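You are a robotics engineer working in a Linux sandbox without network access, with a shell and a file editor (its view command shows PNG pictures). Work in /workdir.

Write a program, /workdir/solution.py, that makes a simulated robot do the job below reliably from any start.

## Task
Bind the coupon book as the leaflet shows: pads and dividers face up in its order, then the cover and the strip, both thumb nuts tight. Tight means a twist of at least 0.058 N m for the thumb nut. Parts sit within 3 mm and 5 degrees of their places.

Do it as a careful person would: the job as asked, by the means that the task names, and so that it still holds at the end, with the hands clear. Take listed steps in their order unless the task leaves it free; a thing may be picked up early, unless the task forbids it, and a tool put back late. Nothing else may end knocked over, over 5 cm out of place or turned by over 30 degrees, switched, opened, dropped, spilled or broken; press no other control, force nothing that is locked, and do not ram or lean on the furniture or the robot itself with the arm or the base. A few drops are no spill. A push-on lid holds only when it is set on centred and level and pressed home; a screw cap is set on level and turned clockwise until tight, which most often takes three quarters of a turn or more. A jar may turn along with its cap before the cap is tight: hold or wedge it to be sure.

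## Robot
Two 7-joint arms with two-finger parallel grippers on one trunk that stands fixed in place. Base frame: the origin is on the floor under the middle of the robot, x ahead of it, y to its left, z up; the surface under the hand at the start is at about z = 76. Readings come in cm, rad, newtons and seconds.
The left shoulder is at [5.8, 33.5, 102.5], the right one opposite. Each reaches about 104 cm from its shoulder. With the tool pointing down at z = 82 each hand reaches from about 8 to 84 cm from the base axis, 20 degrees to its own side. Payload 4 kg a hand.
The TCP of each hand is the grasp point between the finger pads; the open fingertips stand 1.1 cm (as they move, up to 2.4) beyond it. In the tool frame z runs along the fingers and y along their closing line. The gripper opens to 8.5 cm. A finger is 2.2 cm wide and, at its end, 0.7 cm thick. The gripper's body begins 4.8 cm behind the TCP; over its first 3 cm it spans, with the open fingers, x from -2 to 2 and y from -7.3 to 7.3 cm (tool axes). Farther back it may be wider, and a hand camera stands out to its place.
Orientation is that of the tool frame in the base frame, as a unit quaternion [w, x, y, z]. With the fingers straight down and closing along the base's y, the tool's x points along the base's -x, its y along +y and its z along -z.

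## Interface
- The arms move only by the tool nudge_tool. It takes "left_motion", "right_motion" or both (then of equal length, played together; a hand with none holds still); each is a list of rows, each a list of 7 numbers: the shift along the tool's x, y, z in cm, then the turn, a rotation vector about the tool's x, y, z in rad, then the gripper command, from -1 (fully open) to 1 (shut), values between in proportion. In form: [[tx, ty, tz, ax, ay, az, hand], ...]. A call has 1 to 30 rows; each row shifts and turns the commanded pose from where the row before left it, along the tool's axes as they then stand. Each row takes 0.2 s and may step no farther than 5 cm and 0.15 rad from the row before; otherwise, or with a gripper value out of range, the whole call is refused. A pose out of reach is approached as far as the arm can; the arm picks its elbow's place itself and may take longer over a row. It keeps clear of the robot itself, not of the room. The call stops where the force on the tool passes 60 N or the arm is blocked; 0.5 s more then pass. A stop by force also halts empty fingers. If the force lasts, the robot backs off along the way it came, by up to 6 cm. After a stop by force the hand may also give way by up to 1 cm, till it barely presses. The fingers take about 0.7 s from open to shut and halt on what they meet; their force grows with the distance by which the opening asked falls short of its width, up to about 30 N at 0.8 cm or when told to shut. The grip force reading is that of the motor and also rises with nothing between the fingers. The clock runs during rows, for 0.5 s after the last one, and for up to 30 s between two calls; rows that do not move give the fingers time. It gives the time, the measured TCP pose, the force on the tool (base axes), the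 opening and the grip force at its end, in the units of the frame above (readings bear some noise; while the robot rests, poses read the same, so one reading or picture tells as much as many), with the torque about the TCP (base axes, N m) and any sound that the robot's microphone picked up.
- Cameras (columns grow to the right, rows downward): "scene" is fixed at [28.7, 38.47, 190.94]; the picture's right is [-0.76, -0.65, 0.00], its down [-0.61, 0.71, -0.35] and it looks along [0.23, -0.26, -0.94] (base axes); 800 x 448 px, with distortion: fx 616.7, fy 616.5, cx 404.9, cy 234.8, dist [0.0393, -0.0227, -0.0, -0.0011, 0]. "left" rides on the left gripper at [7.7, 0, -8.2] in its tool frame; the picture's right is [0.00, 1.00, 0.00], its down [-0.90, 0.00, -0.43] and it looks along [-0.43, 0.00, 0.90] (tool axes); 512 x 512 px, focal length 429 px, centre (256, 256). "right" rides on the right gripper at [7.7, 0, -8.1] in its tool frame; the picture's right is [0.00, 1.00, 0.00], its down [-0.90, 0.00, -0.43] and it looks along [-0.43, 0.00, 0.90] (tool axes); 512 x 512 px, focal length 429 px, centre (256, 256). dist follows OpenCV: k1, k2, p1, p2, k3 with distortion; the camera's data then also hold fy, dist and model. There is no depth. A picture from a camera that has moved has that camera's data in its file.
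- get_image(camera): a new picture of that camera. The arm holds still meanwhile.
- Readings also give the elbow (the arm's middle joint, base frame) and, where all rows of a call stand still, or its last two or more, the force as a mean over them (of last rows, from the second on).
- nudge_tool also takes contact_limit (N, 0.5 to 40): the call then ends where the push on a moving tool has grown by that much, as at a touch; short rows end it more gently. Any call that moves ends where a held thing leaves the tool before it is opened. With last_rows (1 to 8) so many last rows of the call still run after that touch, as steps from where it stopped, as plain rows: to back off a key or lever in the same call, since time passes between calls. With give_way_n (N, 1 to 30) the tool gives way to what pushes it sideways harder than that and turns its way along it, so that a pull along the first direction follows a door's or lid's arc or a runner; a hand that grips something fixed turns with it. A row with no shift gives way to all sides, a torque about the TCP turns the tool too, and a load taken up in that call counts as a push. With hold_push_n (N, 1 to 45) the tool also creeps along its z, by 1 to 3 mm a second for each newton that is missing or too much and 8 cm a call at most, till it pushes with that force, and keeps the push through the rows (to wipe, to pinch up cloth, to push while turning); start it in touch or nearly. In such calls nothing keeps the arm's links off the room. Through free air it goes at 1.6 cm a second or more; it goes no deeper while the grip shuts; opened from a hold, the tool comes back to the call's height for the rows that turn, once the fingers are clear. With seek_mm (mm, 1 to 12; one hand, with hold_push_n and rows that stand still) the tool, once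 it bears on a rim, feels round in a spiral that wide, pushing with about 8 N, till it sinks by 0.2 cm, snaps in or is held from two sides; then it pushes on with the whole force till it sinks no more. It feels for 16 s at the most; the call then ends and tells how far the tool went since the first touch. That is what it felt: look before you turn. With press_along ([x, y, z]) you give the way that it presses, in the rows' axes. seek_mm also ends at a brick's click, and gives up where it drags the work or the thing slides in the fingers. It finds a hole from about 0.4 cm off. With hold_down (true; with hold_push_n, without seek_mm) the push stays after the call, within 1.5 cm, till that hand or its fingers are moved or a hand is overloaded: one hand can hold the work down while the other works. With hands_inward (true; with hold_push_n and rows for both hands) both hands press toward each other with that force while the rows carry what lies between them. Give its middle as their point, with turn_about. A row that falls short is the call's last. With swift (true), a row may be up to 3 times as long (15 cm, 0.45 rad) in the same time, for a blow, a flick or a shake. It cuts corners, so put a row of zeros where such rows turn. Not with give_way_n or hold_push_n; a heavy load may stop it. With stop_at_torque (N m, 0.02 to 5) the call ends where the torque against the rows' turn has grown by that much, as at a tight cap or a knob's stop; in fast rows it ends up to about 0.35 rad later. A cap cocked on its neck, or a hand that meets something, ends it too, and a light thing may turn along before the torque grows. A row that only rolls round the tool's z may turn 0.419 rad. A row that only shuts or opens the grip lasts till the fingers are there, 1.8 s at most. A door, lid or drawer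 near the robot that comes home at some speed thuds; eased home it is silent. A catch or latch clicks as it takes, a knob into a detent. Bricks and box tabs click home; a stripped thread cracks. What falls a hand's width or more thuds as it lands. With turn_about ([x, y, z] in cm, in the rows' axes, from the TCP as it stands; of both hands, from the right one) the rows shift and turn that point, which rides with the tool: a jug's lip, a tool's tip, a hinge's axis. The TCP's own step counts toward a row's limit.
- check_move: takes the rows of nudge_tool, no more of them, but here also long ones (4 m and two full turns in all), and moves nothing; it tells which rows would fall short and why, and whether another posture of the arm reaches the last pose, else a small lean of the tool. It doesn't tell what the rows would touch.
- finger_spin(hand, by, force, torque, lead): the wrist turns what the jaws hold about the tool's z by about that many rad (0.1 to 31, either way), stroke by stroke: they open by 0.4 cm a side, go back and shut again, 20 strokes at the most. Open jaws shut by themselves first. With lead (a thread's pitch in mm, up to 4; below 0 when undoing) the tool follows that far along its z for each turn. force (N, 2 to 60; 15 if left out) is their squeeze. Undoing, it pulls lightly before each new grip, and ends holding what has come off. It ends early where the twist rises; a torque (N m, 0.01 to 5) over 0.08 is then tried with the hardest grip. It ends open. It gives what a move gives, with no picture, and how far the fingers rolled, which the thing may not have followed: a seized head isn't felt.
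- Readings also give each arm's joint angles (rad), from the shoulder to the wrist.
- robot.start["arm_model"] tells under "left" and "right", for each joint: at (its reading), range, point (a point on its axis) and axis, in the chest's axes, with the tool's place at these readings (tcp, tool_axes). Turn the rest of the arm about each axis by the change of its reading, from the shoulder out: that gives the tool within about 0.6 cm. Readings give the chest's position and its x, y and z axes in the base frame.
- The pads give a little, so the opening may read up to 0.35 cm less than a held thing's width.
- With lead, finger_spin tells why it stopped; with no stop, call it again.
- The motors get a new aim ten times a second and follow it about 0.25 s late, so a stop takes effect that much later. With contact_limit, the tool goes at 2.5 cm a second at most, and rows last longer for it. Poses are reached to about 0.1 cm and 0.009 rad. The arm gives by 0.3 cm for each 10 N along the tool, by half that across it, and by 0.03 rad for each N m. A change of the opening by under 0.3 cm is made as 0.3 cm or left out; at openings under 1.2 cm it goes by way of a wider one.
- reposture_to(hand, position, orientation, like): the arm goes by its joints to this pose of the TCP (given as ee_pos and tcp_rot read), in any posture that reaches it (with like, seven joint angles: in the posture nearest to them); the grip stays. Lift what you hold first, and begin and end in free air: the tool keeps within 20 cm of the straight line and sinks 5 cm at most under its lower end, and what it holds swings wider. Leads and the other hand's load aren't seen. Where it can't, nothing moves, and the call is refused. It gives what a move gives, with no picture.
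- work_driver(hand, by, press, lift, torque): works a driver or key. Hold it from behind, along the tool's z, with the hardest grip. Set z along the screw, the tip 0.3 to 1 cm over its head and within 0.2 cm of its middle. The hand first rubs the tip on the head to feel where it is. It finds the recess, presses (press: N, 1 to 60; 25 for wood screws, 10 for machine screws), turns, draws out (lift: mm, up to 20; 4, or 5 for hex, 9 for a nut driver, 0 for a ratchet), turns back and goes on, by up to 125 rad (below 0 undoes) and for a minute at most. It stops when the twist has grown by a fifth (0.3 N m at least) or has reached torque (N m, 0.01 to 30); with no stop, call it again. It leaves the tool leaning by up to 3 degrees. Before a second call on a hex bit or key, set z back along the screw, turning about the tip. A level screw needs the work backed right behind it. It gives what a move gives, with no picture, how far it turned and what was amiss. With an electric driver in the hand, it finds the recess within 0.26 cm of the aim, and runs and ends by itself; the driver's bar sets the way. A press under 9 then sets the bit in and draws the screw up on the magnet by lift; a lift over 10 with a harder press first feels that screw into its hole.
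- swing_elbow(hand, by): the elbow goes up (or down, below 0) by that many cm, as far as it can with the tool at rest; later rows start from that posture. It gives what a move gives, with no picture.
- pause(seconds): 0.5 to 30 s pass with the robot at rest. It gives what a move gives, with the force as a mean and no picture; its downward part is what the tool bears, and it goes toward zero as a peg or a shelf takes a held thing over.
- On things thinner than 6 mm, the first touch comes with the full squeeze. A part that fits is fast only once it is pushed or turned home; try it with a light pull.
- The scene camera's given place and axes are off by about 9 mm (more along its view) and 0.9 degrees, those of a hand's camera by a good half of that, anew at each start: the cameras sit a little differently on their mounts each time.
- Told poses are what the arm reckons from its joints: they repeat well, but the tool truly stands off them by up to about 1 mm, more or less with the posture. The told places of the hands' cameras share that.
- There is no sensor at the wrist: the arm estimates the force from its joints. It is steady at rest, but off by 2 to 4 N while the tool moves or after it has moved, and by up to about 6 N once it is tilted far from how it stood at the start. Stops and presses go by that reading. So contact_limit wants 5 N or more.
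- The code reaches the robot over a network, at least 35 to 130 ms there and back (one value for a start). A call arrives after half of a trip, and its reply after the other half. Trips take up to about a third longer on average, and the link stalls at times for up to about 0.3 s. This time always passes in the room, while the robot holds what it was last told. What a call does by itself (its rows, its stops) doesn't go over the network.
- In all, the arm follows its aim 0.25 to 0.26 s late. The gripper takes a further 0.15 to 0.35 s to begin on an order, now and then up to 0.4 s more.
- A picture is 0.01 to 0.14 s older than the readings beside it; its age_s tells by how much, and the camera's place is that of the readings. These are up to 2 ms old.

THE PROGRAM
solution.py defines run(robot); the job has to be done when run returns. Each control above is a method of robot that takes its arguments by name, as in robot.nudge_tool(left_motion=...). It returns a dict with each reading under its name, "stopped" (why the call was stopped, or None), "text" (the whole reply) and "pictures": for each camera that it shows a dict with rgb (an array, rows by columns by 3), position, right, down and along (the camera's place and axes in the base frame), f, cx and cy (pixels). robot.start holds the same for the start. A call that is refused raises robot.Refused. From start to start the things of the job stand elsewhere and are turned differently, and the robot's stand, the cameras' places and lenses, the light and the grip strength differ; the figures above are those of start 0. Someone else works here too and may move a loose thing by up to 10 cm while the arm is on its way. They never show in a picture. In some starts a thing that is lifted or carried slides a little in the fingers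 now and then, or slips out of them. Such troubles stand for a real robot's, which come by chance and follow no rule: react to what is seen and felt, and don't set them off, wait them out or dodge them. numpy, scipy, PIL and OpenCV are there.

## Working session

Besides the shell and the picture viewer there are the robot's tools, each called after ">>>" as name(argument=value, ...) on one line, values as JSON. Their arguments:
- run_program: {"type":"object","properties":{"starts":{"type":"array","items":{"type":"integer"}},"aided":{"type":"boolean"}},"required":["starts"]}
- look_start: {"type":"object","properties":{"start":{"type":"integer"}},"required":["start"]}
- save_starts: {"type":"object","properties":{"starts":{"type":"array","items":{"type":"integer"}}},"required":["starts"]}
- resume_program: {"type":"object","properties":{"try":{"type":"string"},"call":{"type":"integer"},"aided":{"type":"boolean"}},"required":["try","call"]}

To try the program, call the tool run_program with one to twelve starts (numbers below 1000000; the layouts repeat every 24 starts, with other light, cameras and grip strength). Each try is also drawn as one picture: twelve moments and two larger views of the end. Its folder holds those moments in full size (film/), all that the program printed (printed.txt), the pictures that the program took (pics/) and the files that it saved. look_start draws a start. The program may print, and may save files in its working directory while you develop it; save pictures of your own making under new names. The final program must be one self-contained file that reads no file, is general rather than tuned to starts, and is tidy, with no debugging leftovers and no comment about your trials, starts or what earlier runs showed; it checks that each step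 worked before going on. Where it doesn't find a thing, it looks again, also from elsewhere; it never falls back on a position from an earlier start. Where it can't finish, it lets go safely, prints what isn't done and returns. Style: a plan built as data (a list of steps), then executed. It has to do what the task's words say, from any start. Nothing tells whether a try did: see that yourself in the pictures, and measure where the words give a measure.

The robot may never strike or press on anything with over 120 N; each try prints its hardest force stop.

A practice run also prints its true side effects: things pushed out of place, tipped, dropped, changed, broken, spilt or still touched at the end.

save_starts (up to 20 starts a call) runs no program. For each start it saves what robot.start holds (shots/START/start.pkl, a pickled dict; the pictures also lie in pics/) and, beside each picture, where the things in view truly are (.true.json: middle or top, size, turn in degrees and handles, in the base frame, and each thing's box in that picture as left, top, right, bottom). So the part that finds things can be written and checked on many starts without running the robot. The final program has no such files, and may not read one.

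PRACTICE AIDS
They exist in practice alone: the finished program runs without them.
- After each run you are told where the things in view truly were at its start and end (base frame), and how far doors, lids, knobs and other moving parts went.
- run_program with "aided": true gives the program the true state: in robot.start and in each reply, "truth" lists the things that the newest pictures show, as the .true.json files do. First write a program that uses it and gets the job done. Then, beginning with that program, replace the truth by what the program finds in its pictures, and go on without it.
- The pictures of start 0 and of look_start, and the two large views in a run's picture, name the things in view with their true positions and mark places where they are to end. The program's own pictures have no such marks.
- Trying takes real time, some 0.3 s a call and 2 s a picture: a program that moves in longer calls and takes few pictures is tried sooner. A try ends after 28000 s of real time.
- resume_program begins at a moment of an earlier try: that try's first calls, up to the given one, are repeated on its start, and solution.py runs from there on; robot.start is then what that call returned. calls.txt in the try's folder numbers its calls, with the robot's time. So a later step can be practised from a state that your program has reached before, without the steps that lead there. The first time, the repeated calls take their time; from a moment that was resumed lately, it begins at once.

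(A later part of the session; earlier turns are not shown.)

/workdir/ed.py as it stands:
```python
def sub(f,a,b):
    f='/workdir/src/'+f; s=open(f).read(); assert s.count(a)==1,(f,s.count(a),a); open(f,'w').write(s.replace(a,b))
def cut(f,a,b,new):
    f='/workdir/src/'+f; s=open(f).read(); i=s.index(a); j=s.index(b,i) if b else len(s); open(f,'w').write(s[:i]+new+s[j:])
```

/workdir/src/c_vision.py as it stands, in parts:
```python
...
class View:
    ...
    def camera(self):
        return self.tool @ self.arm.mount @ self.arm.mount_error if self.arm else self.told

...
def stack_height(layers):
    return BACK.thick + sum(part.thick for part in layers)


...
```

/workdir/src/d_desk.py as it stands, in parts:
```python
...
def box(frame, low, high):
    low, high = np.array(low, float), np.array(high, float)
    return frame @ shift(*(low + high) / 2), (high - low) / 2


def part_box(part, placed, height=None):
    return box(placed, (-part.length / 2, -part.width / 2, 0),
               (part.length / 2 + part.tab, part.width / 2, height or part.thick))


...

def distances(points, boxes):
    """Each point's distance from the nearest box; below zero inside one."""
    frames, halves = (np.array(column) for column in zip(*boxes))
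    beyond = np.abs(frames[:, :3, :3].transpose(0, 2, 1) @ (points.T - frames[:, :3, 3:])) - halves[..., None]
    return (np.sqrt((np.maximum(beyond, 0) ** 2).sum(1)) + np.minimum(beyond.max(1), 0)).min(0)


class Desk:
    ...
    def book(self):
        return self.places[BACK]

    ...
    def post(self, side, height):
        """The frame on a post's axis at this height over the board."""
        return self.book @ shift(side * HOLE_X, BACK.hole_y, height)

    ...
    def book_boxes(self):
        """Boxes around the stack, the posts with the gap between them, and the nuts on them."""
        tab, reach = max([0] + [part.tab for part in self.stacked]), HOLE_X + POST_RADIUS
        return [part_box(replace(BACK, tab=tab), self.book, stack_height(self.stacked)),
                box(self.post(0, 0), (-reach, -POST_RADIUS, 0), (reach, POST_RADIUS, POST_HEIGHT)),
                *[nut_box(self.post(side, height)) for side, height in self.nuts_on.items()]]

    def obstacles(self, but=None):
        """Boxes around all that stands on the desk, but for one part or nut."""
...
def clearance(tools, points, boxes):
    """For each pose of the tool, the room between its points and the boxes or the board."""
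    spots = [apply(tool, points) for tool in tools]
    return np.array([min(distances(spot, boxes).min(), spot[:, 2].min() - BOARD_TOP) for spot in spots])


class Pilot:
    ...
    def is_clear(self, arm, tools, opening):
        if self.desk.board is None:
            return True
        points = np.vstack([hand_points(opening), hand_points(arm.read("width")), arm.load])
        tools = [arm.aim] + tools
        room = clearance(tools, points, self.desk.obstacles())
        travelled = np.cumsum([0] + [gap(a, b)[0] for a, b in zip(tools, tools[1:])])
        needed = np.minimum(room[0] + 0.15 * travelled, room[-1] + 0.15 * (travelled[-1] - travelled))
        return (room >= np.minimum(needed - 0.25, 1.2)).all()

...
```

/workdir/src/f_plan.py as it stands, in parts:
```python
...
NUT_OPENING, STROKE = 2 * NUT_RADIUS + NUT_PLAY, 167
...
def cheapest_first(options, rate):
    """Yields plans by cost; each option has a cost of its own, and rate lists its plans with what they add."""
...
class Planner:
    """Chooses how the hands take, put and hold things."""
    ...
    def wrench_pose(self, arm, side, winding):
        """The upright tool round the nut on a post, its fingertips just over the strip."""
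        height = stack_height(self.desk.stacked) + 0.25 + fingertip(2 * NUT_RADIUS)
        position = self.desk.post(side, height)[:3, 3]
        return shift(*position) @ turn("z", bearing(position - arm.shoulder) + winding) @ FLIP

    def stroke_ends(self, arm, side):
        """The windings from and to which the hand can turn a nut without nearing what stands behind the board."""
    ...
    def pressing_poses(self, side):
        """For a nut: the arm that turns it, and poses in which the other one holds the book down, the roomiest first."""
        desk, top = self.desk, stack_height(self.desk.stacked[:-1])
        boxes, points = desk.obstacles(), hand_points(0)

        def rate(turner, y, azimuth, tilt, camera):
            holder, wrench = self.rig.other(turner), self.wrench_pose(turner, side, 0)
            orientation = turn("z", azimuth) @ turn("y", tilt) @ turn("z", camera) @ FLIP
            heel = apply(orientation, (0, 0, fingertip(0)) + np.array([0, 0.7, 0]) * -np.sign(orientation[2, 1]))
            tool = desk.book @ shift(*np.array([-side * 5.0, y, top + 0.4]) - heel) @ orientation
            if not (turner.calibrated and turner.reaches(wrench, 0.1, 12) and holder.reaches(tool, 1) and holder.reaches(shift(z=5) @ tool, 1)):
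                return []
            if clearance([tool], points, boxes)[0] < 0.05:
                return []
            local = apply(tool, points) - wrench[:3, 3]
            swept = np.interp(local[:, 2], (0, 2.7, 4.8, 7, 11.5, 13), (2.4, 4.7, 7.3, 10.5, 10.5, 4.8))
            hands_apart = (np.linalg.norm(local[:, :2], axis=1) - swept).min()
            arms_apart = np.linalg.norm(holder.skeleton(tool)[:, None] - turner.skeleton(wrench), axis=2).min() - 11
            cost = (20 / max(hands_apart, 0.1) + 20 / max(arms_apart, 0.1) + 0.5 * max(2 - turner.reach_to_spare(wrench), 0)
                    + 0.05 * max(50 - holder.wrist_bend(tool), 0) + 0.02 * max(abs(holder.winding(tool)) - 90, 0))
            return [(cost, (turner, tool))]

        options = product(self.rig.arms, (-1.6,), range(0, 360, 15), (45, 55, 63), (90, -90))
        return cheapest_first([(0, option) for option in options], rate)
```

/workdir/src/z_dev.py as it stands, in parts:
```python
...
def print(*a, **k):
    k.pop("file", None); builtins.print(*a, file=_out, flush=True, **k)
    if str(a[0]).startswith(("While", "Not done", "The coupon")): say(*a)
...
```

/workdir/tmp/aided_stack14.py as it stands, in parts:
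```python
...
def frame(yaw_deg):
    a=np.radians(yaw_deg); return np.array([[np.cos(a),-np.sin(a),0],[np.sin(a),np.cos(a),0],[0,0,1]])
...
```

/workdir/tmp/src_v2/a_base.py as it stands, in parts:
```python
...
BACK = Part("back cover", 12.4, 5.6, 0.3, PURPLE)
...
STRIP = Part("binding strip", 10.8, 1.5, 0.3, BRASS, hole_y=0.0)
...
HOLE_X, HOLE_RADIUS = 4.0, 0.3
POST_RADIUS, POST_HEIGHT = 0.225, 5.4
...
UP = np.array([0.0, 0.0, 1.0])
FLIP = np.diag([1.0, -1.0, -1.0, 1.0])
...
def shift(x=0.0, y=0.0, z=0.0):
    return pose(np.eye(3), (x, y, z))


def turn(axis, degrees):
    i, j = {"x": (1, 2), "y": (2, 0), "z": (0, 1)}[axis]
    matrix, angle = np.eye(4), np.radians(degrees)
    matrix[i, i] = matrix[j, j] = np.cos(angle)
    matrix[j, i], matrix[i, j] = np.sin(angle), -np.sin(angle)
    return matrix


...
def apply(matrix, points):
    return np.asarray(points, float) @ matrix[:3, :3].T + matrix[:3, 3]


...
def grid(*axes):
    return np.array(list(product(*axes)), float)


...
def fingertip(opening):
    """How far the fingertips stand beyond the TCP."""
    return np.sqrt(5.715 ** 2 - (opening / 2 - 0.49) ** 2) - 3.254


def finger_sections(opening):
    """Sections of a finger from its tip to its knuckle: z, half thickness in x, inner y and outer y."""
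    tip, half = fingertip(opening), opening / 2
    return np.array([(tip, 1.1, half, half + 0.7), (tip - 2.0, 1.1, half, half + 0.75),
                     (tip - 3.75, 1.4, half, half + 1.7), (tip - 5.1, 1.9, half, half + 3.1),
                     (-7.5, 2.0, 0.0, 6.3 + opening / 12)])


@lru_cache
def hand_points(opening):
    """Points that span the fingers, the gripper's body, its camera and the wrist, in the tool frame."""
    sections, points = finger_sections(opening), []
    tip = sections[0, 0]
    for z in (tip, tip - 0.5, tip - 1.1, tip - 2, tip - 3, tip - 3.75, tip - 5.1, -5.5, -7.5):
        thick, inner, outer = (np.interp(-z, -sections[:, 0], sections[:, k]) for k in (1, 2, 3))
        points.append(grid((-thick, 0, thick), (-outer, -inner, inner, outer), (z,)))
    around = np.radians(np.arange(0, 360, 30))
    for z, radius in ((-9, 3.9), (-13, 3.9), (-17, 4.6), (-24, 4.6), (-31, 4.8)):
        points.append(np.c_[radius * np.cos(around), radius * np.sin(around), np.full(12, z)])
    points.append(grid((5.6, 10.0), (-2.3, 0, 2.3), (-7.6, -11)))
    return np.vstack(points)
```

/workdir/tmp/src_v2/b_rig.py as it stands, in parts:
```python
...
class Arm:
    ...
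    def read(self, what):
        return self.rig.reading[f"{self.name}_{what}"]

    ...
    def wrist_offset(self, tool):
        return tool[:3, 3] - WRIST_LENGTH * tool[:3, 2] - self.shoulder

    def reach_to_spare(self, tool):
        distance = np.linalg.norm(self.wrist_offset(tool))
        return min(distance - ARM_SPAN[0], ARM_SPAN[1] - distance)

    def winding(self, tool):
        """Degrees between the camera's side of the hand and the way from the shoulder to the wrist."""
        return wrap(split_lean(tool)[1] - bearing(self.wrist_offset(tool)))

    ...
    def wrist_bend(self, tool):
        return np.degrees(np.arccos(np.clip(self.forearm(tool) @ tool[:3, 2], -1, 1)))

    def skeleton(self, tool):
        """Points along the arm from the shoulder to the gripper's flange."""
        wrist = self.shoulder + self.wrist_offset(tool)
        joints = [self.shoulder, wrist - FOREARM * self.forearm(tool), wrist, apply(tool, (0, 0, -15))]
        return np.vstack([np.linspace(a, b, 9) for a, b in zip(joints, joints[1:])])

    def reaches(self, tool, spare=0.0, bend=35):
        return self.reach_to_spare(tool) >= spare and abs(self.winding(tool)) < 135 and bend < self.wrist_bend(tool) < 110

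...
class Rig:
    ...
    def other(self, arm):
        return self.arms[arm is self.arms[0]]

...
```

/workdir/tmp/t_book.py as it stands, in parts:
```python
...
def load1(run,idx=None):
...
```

```bash
cd /workdir && cp -r src tmp/src_v3 && cat ed.py && cat > tmp/e1.py <<'E'
from ed import *
# hand boxes
sub('d_desk.py','''def distances(points, boxes):''','''def hand_boxes(tool, opening):
    """Boxes around the fingers, the gripper's body, the wrist and the camera."""
    sections = finger_sections(opening)
    fingers = [box(tool, (-thick, -outer, back), (thick, outer, front))
               for front, (back, thick, _, outer) in zip(sections[:, 0], sections[1:])]
    return fingers + [box(tool, (-4.4, -4.4, -35), (4.4, 4.4, -7.5)), box(tool, (0, -3.5, -11), (10, 3.5, -7.5))]


def distances(points, boxes):''')
sub('d_desk.py','''        tab, reach = max([0] + [part.tab for part in self.stacked]), HOLE_X + POST_RADIUS
        return [part_box(replace(BACK, tab=tab), self.book, stack_height(self.stacked)),
''','''        cards, reach = [part for part in self.stacked if part is not STRIP], HOLE_X + POST_RADIUS
        return [part_box(replace(BACK, tab=max(card.tab for card in [BACK] + cards)), self.book, stack_height(cards)),
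                part_box(STRIP, self.post(0, 0), stack_height(self.stacked)),
''')
sub('e_scout.py','''        tools = [arm.aim] + tools
        room = clearance(tools, points, self.desk.obstacles())
''','''        tools, other = [arm.aim] + tools, self.rig.other(arm)
        room = clearance(tools, points, self.desk.obstacles() + hand_boxes(other.tool, other.read("width")))
''')
sub('b_rig.py','''        """Points along the arm from the shoulder to the gripper's flange."""
        wrist = self.shoulder + self.wrist_offset(tool)
        joints = [self.shoulder, wrist''','''        """Points along the arm from its foot to the gripper's flange."""
        wrist = self.shoulder + self.wrist_offset(tool)
        joints = [self.shoulder - 25 * UP, self.shoulder, wrist''')
cut('f_plan.py','''        desk, top = self.desk, stack_height(self.desk.stacked[:-1])''','''@@END''','''        desk, top = self.desk, stack_height(self.desk.stacked[:-1])
        boxes, points = desk.obstacles(), hand_points(0)
        swept = {arm: [solid for winding in np.linspace(*self.stroke_ends(arm, side), 13)
                       for solid in hand_boxes(self.wrench_pose(arm, side, winding), NUT_OPENING)]
                 for arm in self.rig.arms if arm.calibrated and arm.reaches(self.wrench_pose(arm, side, 0), 0.1, 12)}

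        def rate(turner, spot, azimuth, tilt, camera):
            holder, wrench = self.rig.other(turner), self.wrench_pose(turner, side, 0)
            orientation = turn("z", azimuth) @ turn("y", tilt) @ turn("z", camera) @ FLIP
            heel = apply(orientation, (0, 0, fingertip(0)) + np.array([0, 0.7, 0]) * -np.sign(orientation[2, 1]))
            tool = desk.book @ shift(*np.array([*spot, top + 0.4]) - heel) @ orientation
            if not (holder.reaches(tool, 1) and holder.reaches(shift(z=5) @ tool, 1) and clearance([tool], points, boxes)[0] > 0.05):
                return []
            hands_apart = distances(apply(tool, points), swept[turner]).min()
            arms_apart = np.linalg.norm(holder.skeleton(tool)[:, None] - turner.skeleton(wrench), axis=2).min() - 13
            cost = (10 / max(hands_apart, 0.1) + 30 / max(arms_apart, 0.1) + 0.5 * max(2 - turner.reach_to_spare(wrench), 0)
                    + 0.05 * max(50 - holder.wrist_bend(tool), 0) + 0.02 * max(abs(holder.winding(tool)) - 90, 0))
            return [(cost + 0.1 * max(tilt - 63, 0), (turner, tool))]

        spots = [(x, -1.7) for x in (-4.8, -2.4, 0, 2.4, 4.8)]
        options = product(swept, spots, range(0, 360, 15), (45, 55, 63, 70), (90, -90))
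        return cheapest_first([(0, option) for option in options], rate)
''') if False else None
s=open('src/f_plan.py').read(); i=s.index('        desk, top = self.desk, stack_height(self.desk.stacked[:-1])')
s=s[:i]+'''        desk, top = self.desk, stack_height(self.desk.stacked[:-1])
        boxes, points = desk.obstacles(), hand_points(0)
        swept = {arm: [solid for winding in np.linspace(*self.stroke_ends(arm, side), 13)
                       for solid in hand_boxes(self.wrench_pose(arm, side, winding), NUT_OPENING)]
                 for arm in self.rig.arms if arm.calibrated and arm.reaches(self.wrench_pose(arm, side, 0), 0.1, 12)}

        def rate(turner, x, azimuth, tilt, camera):
            holder, wrench = self.rig.other(turner), self.wrench_pose(turner, side, 0)
            orientation = turn("z", azimuth) @ turn("y", tilt) @ turn("z", camera) @ FLIP
            heel = apply(orientation, (0, 0, fingertip(0)) + np.array([0, 0.7, 0]) * -np.sign(orientation[2, 1]))
            tool = desk.book @ shift(*np.array([x, -1.6, top + 0.4]) - heel) @ orientation
            if not (holder.reaches(tool, 1) and holder.reaches(shift(z=5) @ tool, 1) and clearance([tool], points, boxes)[0] > 0.05):
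                return []
            hands_apart = distances(apply(tool, points), swept[turner]).min()
            arms_apart = np.linalg.norm(holder.skeleton(tool)[:, None] - turner.skeleton(wrench), axis=2).min() - 13
            cost = (10 / max(hands_apart, 0.1) + 30 / max(arms_apart, 0.1) + 0.5 * max(2 - turner.reach_to_spare(wrench), 0)
                    + 0.05 * max(50 - holder.wrist_bend(tool), 0) + 0.02 * max(abs(holder.winding(tool)) - 90, 0))
            DBG[id(tool)] = (x, azimuth, tilt, camera, round(hands_apart, 1), round(arms_apart, 1), round(cost, 1), tool)
            return [(cost + 0.1 * max(tilt - 63, 0), (turner, tool))]

        options = product(swept, (-5, -2.5, 0, 2.5, 5), range(0, 360, 15), (45, 55, 63, 70), (90, -90))
        return cheapest_first([(0, option) for option in options], rate)
'''
open('src/f_plan.py','w').write(s)
E
PYTHONPATH=. python tmp/e1.py && cat > tmp/t_arm.py <<'E'
__name__='x'
exec(open('/workdir/tmp/t_book.py').read())
DBG={}
for run in ('028_start8','028_start17','028_start22','028_start1','028_start20','028_start15','027_start5','027_start10'):
    d,rig,get=load1(run); n=[i for i,l in enumerate(d['log']) if 'setting on' in l['tag']][0]; v,desk,S=get(n); desk.nuts=[]; desk.nuts_on={-1:5,1:5}
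    for a in rig.arms: a.calibrated=True
    P=Planner(rig,desk); print(run, desk.book[:3,3])
    for side in (-1,1):
        t0=time.time()
        for turner,tool in islice(P.pressing_poses(side),2):
            holder=rig.other(turner)
            print('  ',side,turner.name,[float(x) for x in DBG[id(tool)][:-1]],'wrist',holder.shoulder+holder.wrist_offset(tool),'bend %.0f wind %.0f'%(holder.wrist_bend(tool),holder.winding(tool)),np.array(P.stroke_ends(turner,side)),'%.1fs'%(time.time()-t0))
E
python tmp/t_arm.py
```

```text
def sub(f,a,b):
    f='/workdir/src/'+f; s=open(f).read(); assert s.count(a)==1,(f,s.count(a),a); open(f,'w').write(s.replace(a,b))
def cut(f,a,b,new):
    f='/workdir/src/'+f; s=open(f).read(); i=s.index(a); j=s.index(b,i) if b else len(s); open(f,'w').write(s[:i]+new+s[j:])
028_start8 [44.89 41.16 76.6 ] [array([  5.73,  33.45, 102.49]), array([  6.4 , -33.34, 102.49])]
-1 left [43.37 34.29 82.88] dir [-0.01  0.89 -0.45] cam [1.   0.01 0.  ] wrist [43.7   6.71 96.93] elbow [ 31.55  -6.34 122.77] apart 26.1 bend 42 (np.float64(83.5), np.float64(-83.5))
-1 left [43.85 34.36 82.88] dir [-0.24  0.86 -0.45] cam [ 0.96  0.27 -0.  ] wrist [51.31  7.81 96.93] elbow [ 34.92  -7.21 119.11] apart 25.4 bend 53 (np.float64(83.5), np.float64(-83.5))
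-1 left [43.37 34.29 82.88] dir [-0.01  0.89 -0.45] cam [-1.   -0.01 -0.  ] wrist [43.7   6.71 96.93] elbow [ 31.55  -6.34 122.77] apart 26.1 bend 42 (np.float64(83.5), np.float64(-83.5))
1 left [41.64 45.2  82.88] dir [ 0.77  0.45 -0.45] cam [-0.51  0.86 -0.  ] wrist [17.92 31.12 96.93] elbow [ 13.45   6.11 115.38] apart 13.2 bend 42 (np.float64(83.5), np.float64(-83.5))
1 left [42.18 45.52 83.37] dir [ 0.61  0.36 -0.71] cam [-0.51  0.86 -0.  ] wrist [ 23.35  34.35 105.26] elbow [ 16.14   5.53 115.41] apart 12.9 bend 46 (np.float64(83.5), np.float64(-83.5))
1 left [41.86 45.33 83.12] dir [ 0.7   0.42 -0.57] cam [-0.51  0.86 -0.  ] wrist [ 20.06  32.39 100.88] elbow [ 14.49   5.6  116.28] apart 12.7 bend 40 (np.float64(83.5), np.float64(-83.5))
left [47.52 37.82 92.  ] 
 [[  6.    32.99  89.65]
 [  5.77  32.51 102.49]
 [ 14.61  27.62 120.96]
 [ 23.92  22.75 139.2 ]
 [ 39.27  31.77 128.33]
 [ 46.98  36.62 122.92]
 [ 47.27  37.26 106.19]]
right [41.96 43.25 84.52] 
 [[  5.98 -33.01  89.65]
 [  6.52 -33.05 102.49]
 [  8.55 -13.53 110.11]
 [  9.33   6.14 117.56]
 [ 15.08  22.4  105.84]
 [ 18.31  30.63  99.99]
 [ 31.1   37.46  91.63]]
028_start16 [44.47 41.21 76.6 ] [array([  5.9 ,  33.53, 102.47]), array([  6.38, -33.37, 102.47])]
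-1 left [42.97 34.34 82.88] dir [-0.01  0.89 -0.45] cam [ 1.    0.01 -0.  ] wrist [43.34  6.76 96.93] elbow [ 31.34  -6.27 122.85] apart 26.1 bend 42 (np.float64(83.5), np.float64(-83.5))
-1 left [43.45 34.41 82.88] dir [-0.24  0.86 -0.45] cam [ 0.96  0.27 -0.  ] wrist [50.94  7.87 96.93] elbow [ 34.72  -7.14 119.24] apart 25.4 bend 53 (np.float64(83.5), np.float64(-83.5))
-1 left [42.97 34.34 82.88] dir [-0.01  0.89 -0.45] cam [-1.   -0.01  0.  ] wrist [43.34  6.76 96.93] elbow [ 31.34  -6.27 122.85] apart 26.1 bend 42 (np.float64(83.5), np.float64(-83.5))
1 left [41.21 45.24 82.88] dir [ 0.77  0.46 -0.45] cam [-0.51  0.86  0.  ] wrist [17.52 31.13 96.93] elbow [ 13.2    6.11 115.4 ] apart 12.8 bend 43 (np.float64(83.5), np.float64(-83.5))
1 left [41.75 45.56 83.37] dir [ 0.61  0.36 -0.71] cam [-0.51  0.86  0.  ] wrist [ 22.95  34.36 105.26] elbow [ 15.89   5.52 115.48] apart 12.5 bend 46 (np.float64(83.5), np.float64(-83.5))
1 left [41.44 45.37 83.12] dir [ 0.7   0.42 -0.57] cam [-0.51  0.86  0.  ] wrist [ 19.65  32.4  100.88] elbow [ 14.25   5.6  116.32] apart 12.3 bend 40 (np.float64(83.5), np.float64(-83.5))
028_start22 [49.57 35.98 76.6 ] [array([  5.82,  33.52, 102.49]), array([  6.39, -33.35, 102.49])]
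-1 left [47.5  29.19 82.88] dir [ 0.23  0.86 -0.45] cam [ 0.97 -0.26 -0.  ] wrist [40.37  2.54 96.93] elbow [ 30.81  -7.55 125.09] apart 26.4 bend 41 (np.float64(83.5), np.float64(-83.5))
-1 left [47.98 29.12 82.88] dir [-0.    0.89 -0.45] cam [ 1.  0. -0.] wrist [47.99  1.55 96.93] elbow [ 34.56  -9.72 122.99] apart 26.1 bend 46 (np.float64(83.5), np.float64(-83.5))
-1 left [47.5  29.19 82.88] dir [ 0.23  0.86 -0.45] cam [-0.97  0.26  0.  ] wrist [40.37  2.54 96.93] elbow [ 30.81  -7.55 125.09] apart 26.4 bend 41 (np.float64(83.5), np.float64(-83.5))
1 left [46.36 40.05 82.88] dir [ 0.77  0.45 -0.45] cam [-0.5   0.87 -0.  ] wrist [22.49 26.25 96.93] elbow [ 16.54   4.23 118.52] apart 17.8 bend 40 (np.float64(83.5), np.float64(-83.5))
1 left [46.36 40.05 82.88] dir [ 0.77  0.45 -0.45] cam [ 0.5  -0.87  0.  ] wrist [22.49 26.25 96.93] elbow [ 16.54   4.23 118.52] apart 17.8 bend 40 (np.float64(83.5), np.float64(-83.5))
1 left [46.91 40.36 83.37] dir [ 0.61  0.35 -0.71] cam [-0.5   0.87 -0.  ] wrist [ 27.96  29.41 105.26] elbow [ 18.89   3.01 119.64] apart 14.8 bend 37 (np.float64(83.5), np.float64(-83.5))Traceback (most recent call last):
  File "/workdir/tmp/e1.py", line 18, in <module>
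    sub('e_scout.py','''        tools = [arm.aim] + tools
    ~~~^^^^^^^^^^^^^^^^^^^^^^^^^^^^^^^^^^^^^^^^^^^^^^^^^^
            room = clearance(tools, points, self.desk.obstacles())
            ^^^^^^^^^^^^^^^^^^^^^^^^^^^^^^^^^^^^^^^^^^^^^^^^^^^^^^
    ''','''        tools, other = [arm.aim] + tools, self.rig.other(arm)
    ^^^^^^^^^^^^^^^^^^^^^^^^^^^^^^^^^^^^^^^^^^^^^^^^^^^^^^^^^^^^^^^^^^^^
            room = clearance(tools, points, self.desk.obstacles() + hand_boxes(other.tool, other.read("width")))
            ^^^^^^^^^^^^^^^^^^^^^^^^^^^^^^^^^^^^^^^^^^^^^^^^^^^^^^^^^^^^^^^^^^^^^^^^^^^^^^^^^^^^^^^^^^^^^^^^^^^^
    ''')
    ^^^^
  File "/workdir/ed.py", line 2, in sub
    f='/workdir/src/'+f; s=open(f).read(); assert s.count(a)==1,(f,s.count(a),a); open(f,'w').write(s.replace(a,b))
                                                  ^^^^^^^^^^^^^
AssertionError: ('/workdir/src/e_scout.py', 0, '        tools = [arm.aim] + tools\n        room = clearance(tools, points, self.desk.obstacles())\n')
```

```bash
cd /workdir && cp tmp/src_v3/* src/ && sed -i "s/sub('e_scout.py','''        tools = \[arm.aim\]/sub('d_desk.py','''        tools = [arm.aim]/" tmp/e1.py && PYTHONPATH=. python tmp/e1.py && cat > tmp/t_arm.py <<'E'
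__name__='x'
exec(open('/workdir/tmp/t_book.py').read())
DBG={}
for run in ('028_start8','028_start17','028_start22','028_start1','028_start20','028_start15','027_start5','027_start10'):
    d,rig,get=load1(run); n=[i for i,l in enumerate(d['log']) if 'setting on' in l['tag']][0]; v,desk,S=get(n); desk.nuts=[]; desk.nuts_on={-1:5,1:5}
    for a in rig.arms: a.calibrated=True
    P=Planner(rig,desk); print(run, desk.book[:3,3])
    for side in (-1,1):
        t0=time.time()
        for turner,tool in islice(P.pressing_poses(side),1):
            holder=rig.other(turner)
            print('  ',side,turner.name,[float(x) for x in DBG[id(tool)][:-1]],'wrist',holder.shoulder+holder.wrist_offset(tool),'bend %.0f wind %.0f'%(holder.wrist_bend(tool),holder.winding(tool)),np.array(P.stroke_ends(turner,side)),'%.1fs'%(time.time()-t0))
E
python tmp/t_arm.py
```

```text
028_start8 [44.87 41.14 76.6 ]
   -1 left [5.0, 345.0, 70.0, 90.0, 4.6, 15.0, 4.2] wrist [35.5   5.99 93.23] bend 50 wind -68 [ 83.5 -83.5] 0.3s
   1 left [5.0, 300.0, 70.0, -90.0, 0.2, 4.0, 68.6] wrist [16.48 20.34 93.23] bend 52 wind 41 [ 83.5 -83.5] 0.2s
028_start17 [44.66 36.08 76.6 ]
   -1 left [5.0, 330.0, 63.0, 90.0, 4.6, 13.4, 4.7] wrist [28.9   5.3  96.93] bend 44 wind -89 [ 83.5 -83.5] 0.3s
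   1 left [5.0, 300.0, 70.0, -90.0, 0.4, 8.3, 31.5] wrist [16.47 14.99 93.23] bend 56 wind 43 [ 83.5 -83.5] 0.3s
028_start22 [49.5  35.98 76.6 ]
   -1 left [5.0, 345.0, 70.0, 90.0, 4.6, 15.0, 4.2] wrist [39.8   0.92 93.23] bend 53 wind -61 [ 83.5 -83.5] 0.3s
   1 left [-5.0, 300.0, 63.0, -90.0, 0.9, 4.8, 17.9] wrist [22.4  26.3  96.93] bend 40 wind 45 [ 83.5 -83.5] 0.4s
028_start1 [63.84  1.05 76.6 ]
   -1 left [5.0, 345.0, 63.0, -90.0, 4.6, 13.4, 4.4] wrist [ 33.33 -15.43  96.93] bend 63 wind 86 [ 83.5 -83.5] 0.4s
   1 right [-5.0, 210.0, 70.0, -90.0, 4.6, 14.9, 4.2] wrist [75.03 35.57 93.23] bend 95 wind -18 [ 83.5 -83.5] 0.8s
028_start20 [64.03  8.01 76.6 ]
   -1 left [5.0, 345.0, 63.0, -90.0, 4.6, 13.4, 4.4] wrist [34.25 -9.76 96.93] bend 57 wind 81 [ 83.5 -83.5] 0.4s
   1 right [-5.0, 210.0, 70.0, -90.0, 4.6, 14.9, 4.2] wrist [73.74 42.97 93.23] bend 97 wind -22 [ 83.5 -83.5] 1.2s
028_start15 [67.72  4.83 76.6 ]
   -1 left [5.0, 345.0, 63.0, -90.0, 4.6, 13.4, 5.3] wrist [ 37.49 -12.16  96.93] bend 55 wind 86 [ 83.5 -83.5] 0.4s
   1 right [-5.0, 225.0, 70.0, -90.0, 4.4, 14.5, 4.4] wrist [70.28 40.62 93.23] bend 82 wind -7 [ 83.5 -83.5] 0.9s
027_start5 [67.4  11.92 76.47]
   -1 left [5.0, 345.0, 63.0, -90.0, 4.6, 13.4, 4.5] wrist [37.05 -4.87 96.81] bend 48 wind 77 [ 83.5 -83.5] 0.3s
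   1 left [-5.0, 300.0, 70.0, -90.0, 1.1, 6.5, 13.9] wrist [39.86 24.94 93.1 ] bend 67 wind 14 [ 83.5 -83.5] 0.3s
027_start10 [64.09 -5.85 76.57]
   -1 right [5.0, 300.0, 63.0, 90.0, 4.2, 11.2, 5.1] wrist [31.04 -0.34 96.9 ] bend 52 wind -52 [ 83.5 -83.5] 0.4s
   1 right [-5.0, 210.0, 70.0, -90.0, 4.6, 14.9, 4.2] wrist [74.86 28.8  93.2 ] bend 90 wind -12 [ 83.5 -83.5] 0.9s
```

```bash
cd /workdir && cat > tmp/e2.py <<'E'
from ed import *
sub('f_plan.py','def rate(turner, x, azimuth, tilt, camera):','def rate(turner, spot, azimuth, tilt, camera):')
sub('f_plan.py','np.array([x, -1.6, top + 0.4])','np.array([*spot, top + 0.4])')
sub('f_plan.py','DBG[id(tool)] = (x,','DBG[id(tool)] = (*spot,')
sub('f_plan.py','''        options = product(swept, (-5, -2.5, 0, 2.5, 5), range''','''        spots = [(-5 * side, -1.6), (-2 * side, -2.0), (0, -2.1), (1.2 * side, -2.1), (5.5 * side, -2.2)]
        options = product(swept, spots, range''')
E
PYTHONPATH=. python tmp/e2.py; sed -i 's/islice(P.pressing_poses(side),1)/islice(P.pressing_poses(side),5)/; s/for side in (-1,1):/for side in (1,):/; s/,.028_start1.,.028_start20.,.028_start15.//; s/,.027_start10.//' tmp/t_arm.py; python tmp/t_arm.py
```

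```text
028_start8 [44.87 41.14 76.6 ]
   1 left [5.5, -2.2, 315.0, 70.0, -90.0, 0.7, 9.9, 17.0] wrist [20.88 13.43 93.23] bend 51 wind 63 [ 83.5 -83.5] 0.3s
   1 left [5.5, -2.2, 315.0, 70.0, 90.0, 0.7, 9.9, 17.6] wrist [20.88 13.43 93.23] bend 51 wind -117 [ 83.5 -83.5] 0.3s
   1 left [5.5, -2.2, 300.0, 70.0, -90.0, 0.9, 4.0, 18.1] wrist [15.88 19.83 93.23] bend 53 wind 41 [ 83.5 -83.5] 0.3s
   1 left [5.5, -2.2, 300.0, 63.0, -90.0, 0.3, 4.3, 43.4] wrist [17.35 20.7  96.93] bend 44 wind 42 [ 83.5 -83.5] 0.3s
   1 left [-5.0, -1.6, 315.0, 70.0, -90.0, 0.1, 5.3, 75.8] wrist [21.4  23.93 93.23] bend 39 wind 60 [ 83.5 -83.5] 0.3s
028_start17 [44.66 36.08 76.6 ]
   1 left [5.5, -2.2, 300.0, 70.0, -90.0, 1.0, 8.5, 14.1] wrist [15.88 14.48 93.23] bend 56 wind 42 [ 83.5 -83.5] 0.3s
   1 left [5.5, -2.2, 315.0, 70.0, -90.0, 0.6, 9.9, 20.2] wrist [20.95  8.12 93.23] bend 57 wind 65 [ 83.5 -83.5] 0.3s
   1 left [5.5, -2.2, 315.0, 70.0, 90.0, 0.6, 9.9, 20.7] wrist [20.95  8.12 93.23] bend 57 wind -115 [ 83.5 -83.5] 0.3s
   1 left [5.5, -2.2, 300.0, 63.0, -90.0, 0.4, 8.5, 28.1] wrist [17.34 15.36 96.93] bend 47 wind 44 [ 83.5 -83.5] 0.3s
   1 left [-5.0, -1.6, 300.0, 55.0, -90.0, 0.8, 1.3, 35.4] wrist [ 19.88  27.15 100.88] bend 37 wind 44 [ 83.5 -83.5] 0.3s
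028_start22 [49.5  35.98 76.6 ]
   1 left [5.5, -2.2, 300.0, 70.0, -90.0, 1.0, 10.1, 13.5] wrist [20.31 14.95 93.23] bend 54 wind 46 [ 83.5 -83.5] 0.3s
   1 left [5.5, -2.2, 300.0, 70.0, 90.0, 1.0, 10.1, 14.3] wrist [20.31 14.95 93.23] bend 54 wind -134 [ 83.5 -83.5] 0.3s
   1 left [-5.0, -1.6, 300.0, 63.0, -90.0, 0.9, 4.8, 17.9] wrist [22.4  26.3  96.93] bend 40 wind 45 [ 83.5 -83.5] 0.3s
   1 left [-5.0, -1.6, 300.0, 70.0, -90.0, 1.0, 4.1, 17.5] wrist [20.92 25.45 93.23] bend 46 wind 44 [ 83.5 -83.5] 0.3s
   1 left [5.5, -2.2, 315.0, 70.0, -90.0, 0.6, 9.9, 19.8] wrist [25.25  8.49 93.23] bend 54 wind 69 [ 83.5 -83.5] 0.3s
027_start5 [67.4  11.92 76.47]
   1 left [-5.0, -1.6, 300.0, 70.0, -90.0, 1.1, 6.5, 13.9] wrist [39.86 24.94 93.1 ] bend 67 wind 14 [ 83.5 -83.5] 0.4s
   1 left [5.5, -2.2, 300.0, 70.0, -90.0, 0.9, 5.5, 16.5] wrist [31.94 18.03 93.1 ] bend 68 wind 11 [ 83.5 -83.5] 0.4s
   1 left [-5.0, -1.6, 300.0, 63.0, -90.0, 0.8, 5.4, 17.4] wrist [41.51 24.49 96.81] bend 64 wind 16 [ 83.5 -83.5] 0.4s
   1 left [5.5, -2.2, 285.0, 70.0, -90.0, 0.9, 4.6, 17.5] wrist [35.13 25.51 93.1 ] bend 81 wind -4 [ 83.5 -83.5] 0.4s
   1 left [-5.0, -1.6, 300.0, 55.0, -90.0, 0.8, 4.1, 20.7] wrist [ 43.9   23.82 100.75] bend 62 wind 18 [ 83.5 -83.5] 0.4s
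```

```bash
cd /workdir && grep -n "finger_sections" src/*.py && cat > tmp/e3.py <<'E'
from ed import *
cut('a_base.py','''@lru_cache
def hand_points''','''    around = np.radians''','''def finger_slices(opening):
    """The same at closer intervals."""
    sections = finger_sections(opening)
    levels = np.r_[sections[0, 0] - np.array([0, 0.5, 1.1, 2, 3, 3.75, 4.4, 5.1]), -4.2, -5.5, -6.5, -7.5]
    return np.transpose([np.interp(-levels, -sections[:, 0], column) for column in sections.T])


@lru_cache
def hand_points(opening):
    """Points that span the fingers, the gripper's body, its camera and the wrist, in the tool frame."""
    points = [grid((-thick, 0, thick), (-outer, -inner, inner, outer), (z,)) for z, thick, inner, outer in finger_slices(opening)]
''')
sub('d_desk.py','''    sections = finger_sections(opening)
    fingers = [box(tool, (-thick, -outer, back), (thick, outer, front))
               for front, (back, thick, _, outer) in zip(sections[:, 0], sections[1:])]''','''    slices = finger_slices(opening)
    fingers = [box(tool, (-thick, -outer, back), (thick, outer, front))
               for front, (back, thick, _, outer) in zip(slices[:, 0], slices[1:])]''')
E
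PYTHONPATH=. python tmp/e3.py; sed -i 's/islice(P.pressing_poses(side),5)/islice(P.pressing_poses(side),3)/' tmp/t_arm.py;  python tmp/t_arm.py; python - <<'E'
exec(open('/workdir/dv.py').read()); print(finger_slices(8.52)[:,0], finger_slices(0)[:,0], finger_slices(6.6)[:,0])
E
```

```text
src/a_base.py:161:def finger_sections(opening):
src/a_base.py:172:    sections, points = finger_sections(opening), []
src/c_vision.py:93:    sections = finger_sections(opening)
src/d_desk.py:21:    sections = finger_sections(opening)
028_start8 [44.87 41.14 76.6 ]
   1 left [5.5, -2.2, 315.0, 70.0, -90.0, 0.9, 9.9, 13.7] wrist [20.88 13.43 93.23] bend 51 wind 63 [ 83.5 -83.5] 0.3s
   1 left [5.5, -2.2, 315.0, 70.0, 90.0, 0.9, 9.9, 14.2] wrist [20.88 13.43 93.23] bend 51 wind -117 [ 83.5 -83.5] 0.4s
   1 left [5.5, -2.2, 315.0, 63.0, -90.0, 0.8, 8.2, 16.8] wrist [22.08 14.64 96.93] bend 39 wind 64 [ 83.5 -83.5] 0.4s
028_start17 [44.66 36.08 76.6 ]
   1 left [5.5, -2.2, 300.0, 63.0, -90.0, 1.1, 8.5, 13.1] wrist [17.34 15.36 96.93] bend 47 wind 44 [ 83.5 -83.5] 0.6s
   1 left [5.5, -2.2, 300.0, 70.0, -90.0, 1.1, 8.5, 12.4] wrist [15.88 14.48 93.23] bend 56 wind 42 [ 83.5 -83.5] 0.6s
   1 left [5.5, -2.2, 315.0, 70.0, -90.0, 0.9, 9.9, 13.8] wrist [20.95  8.12 93.23] bend 57 wind 65 [ 83.5 -83.5] 0.6s
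028_start22 [49.5  35.98 76.6 ]
   1 left [5.5, -2.2, 300.0, 70.0, -90.0, 1.1, 10.1, 11.8] wrist [20.31 14.95 93.23] bend 54 wind 46 [ 83.5 -83.5] 0.3s
   1 left [-5.0, -1.6, 300.0, 70.0, -90.0, 2.0, 4.1, 12.5] wrist [20.92 25.45 93.23] bend 46 wind 44 [ 83.5 -83.5] 0.3s
   1 left [5.5, -2.2, 300.0, 63.0, -90.0, 1.1, 8.5, 13.3] wrist [21.79 15.8  96.93] bend 44 wind 47 [ 83.5 -83.5] 0.3s
027_start5 [67.4  11.92 76.47]
   1 left [-5.0, -1.6, 300.0, 70.0, -90.0, 2.0, 6.5, 9.6] wrist [39.86 24.94 93.1 ] bend 67 wind 14 [ 83.5 -83.5] 0.4s
   1 left [0.0, -2.1, 285.0, 70.0, -90.0, 1.4, 7.2, 11.1] wrist [39.13 29.28 93.1 ] bend 85 wind -3 [ 83.5 -83.5] 0.4s
   1 left [-5.0, -1.6, 300.0, 63.0, -90.0, 1.3, 5.4, 13.0] wrist [41.51 24.49 96.81] bend 64 wind 16 [ 83.5 -83.5] 0.4s
[ 1.04  0.54 -0.06 -0.96 -1.96 -2.71 -3.36 -4.06 -4.2  -5.5  -6.5  -7.5 ] [ 2.44  1.94  1.34  0.44 -0.56 -1.31 -1.96 -2.66 -4.2  -5.5  -6.5  -7.5 ] [ 1.72  1.22  0.62 -0.28 -1.28 -2.03 -2.68 -3.38 -4.2  -5.5  -6.5  -7.5 ]
```

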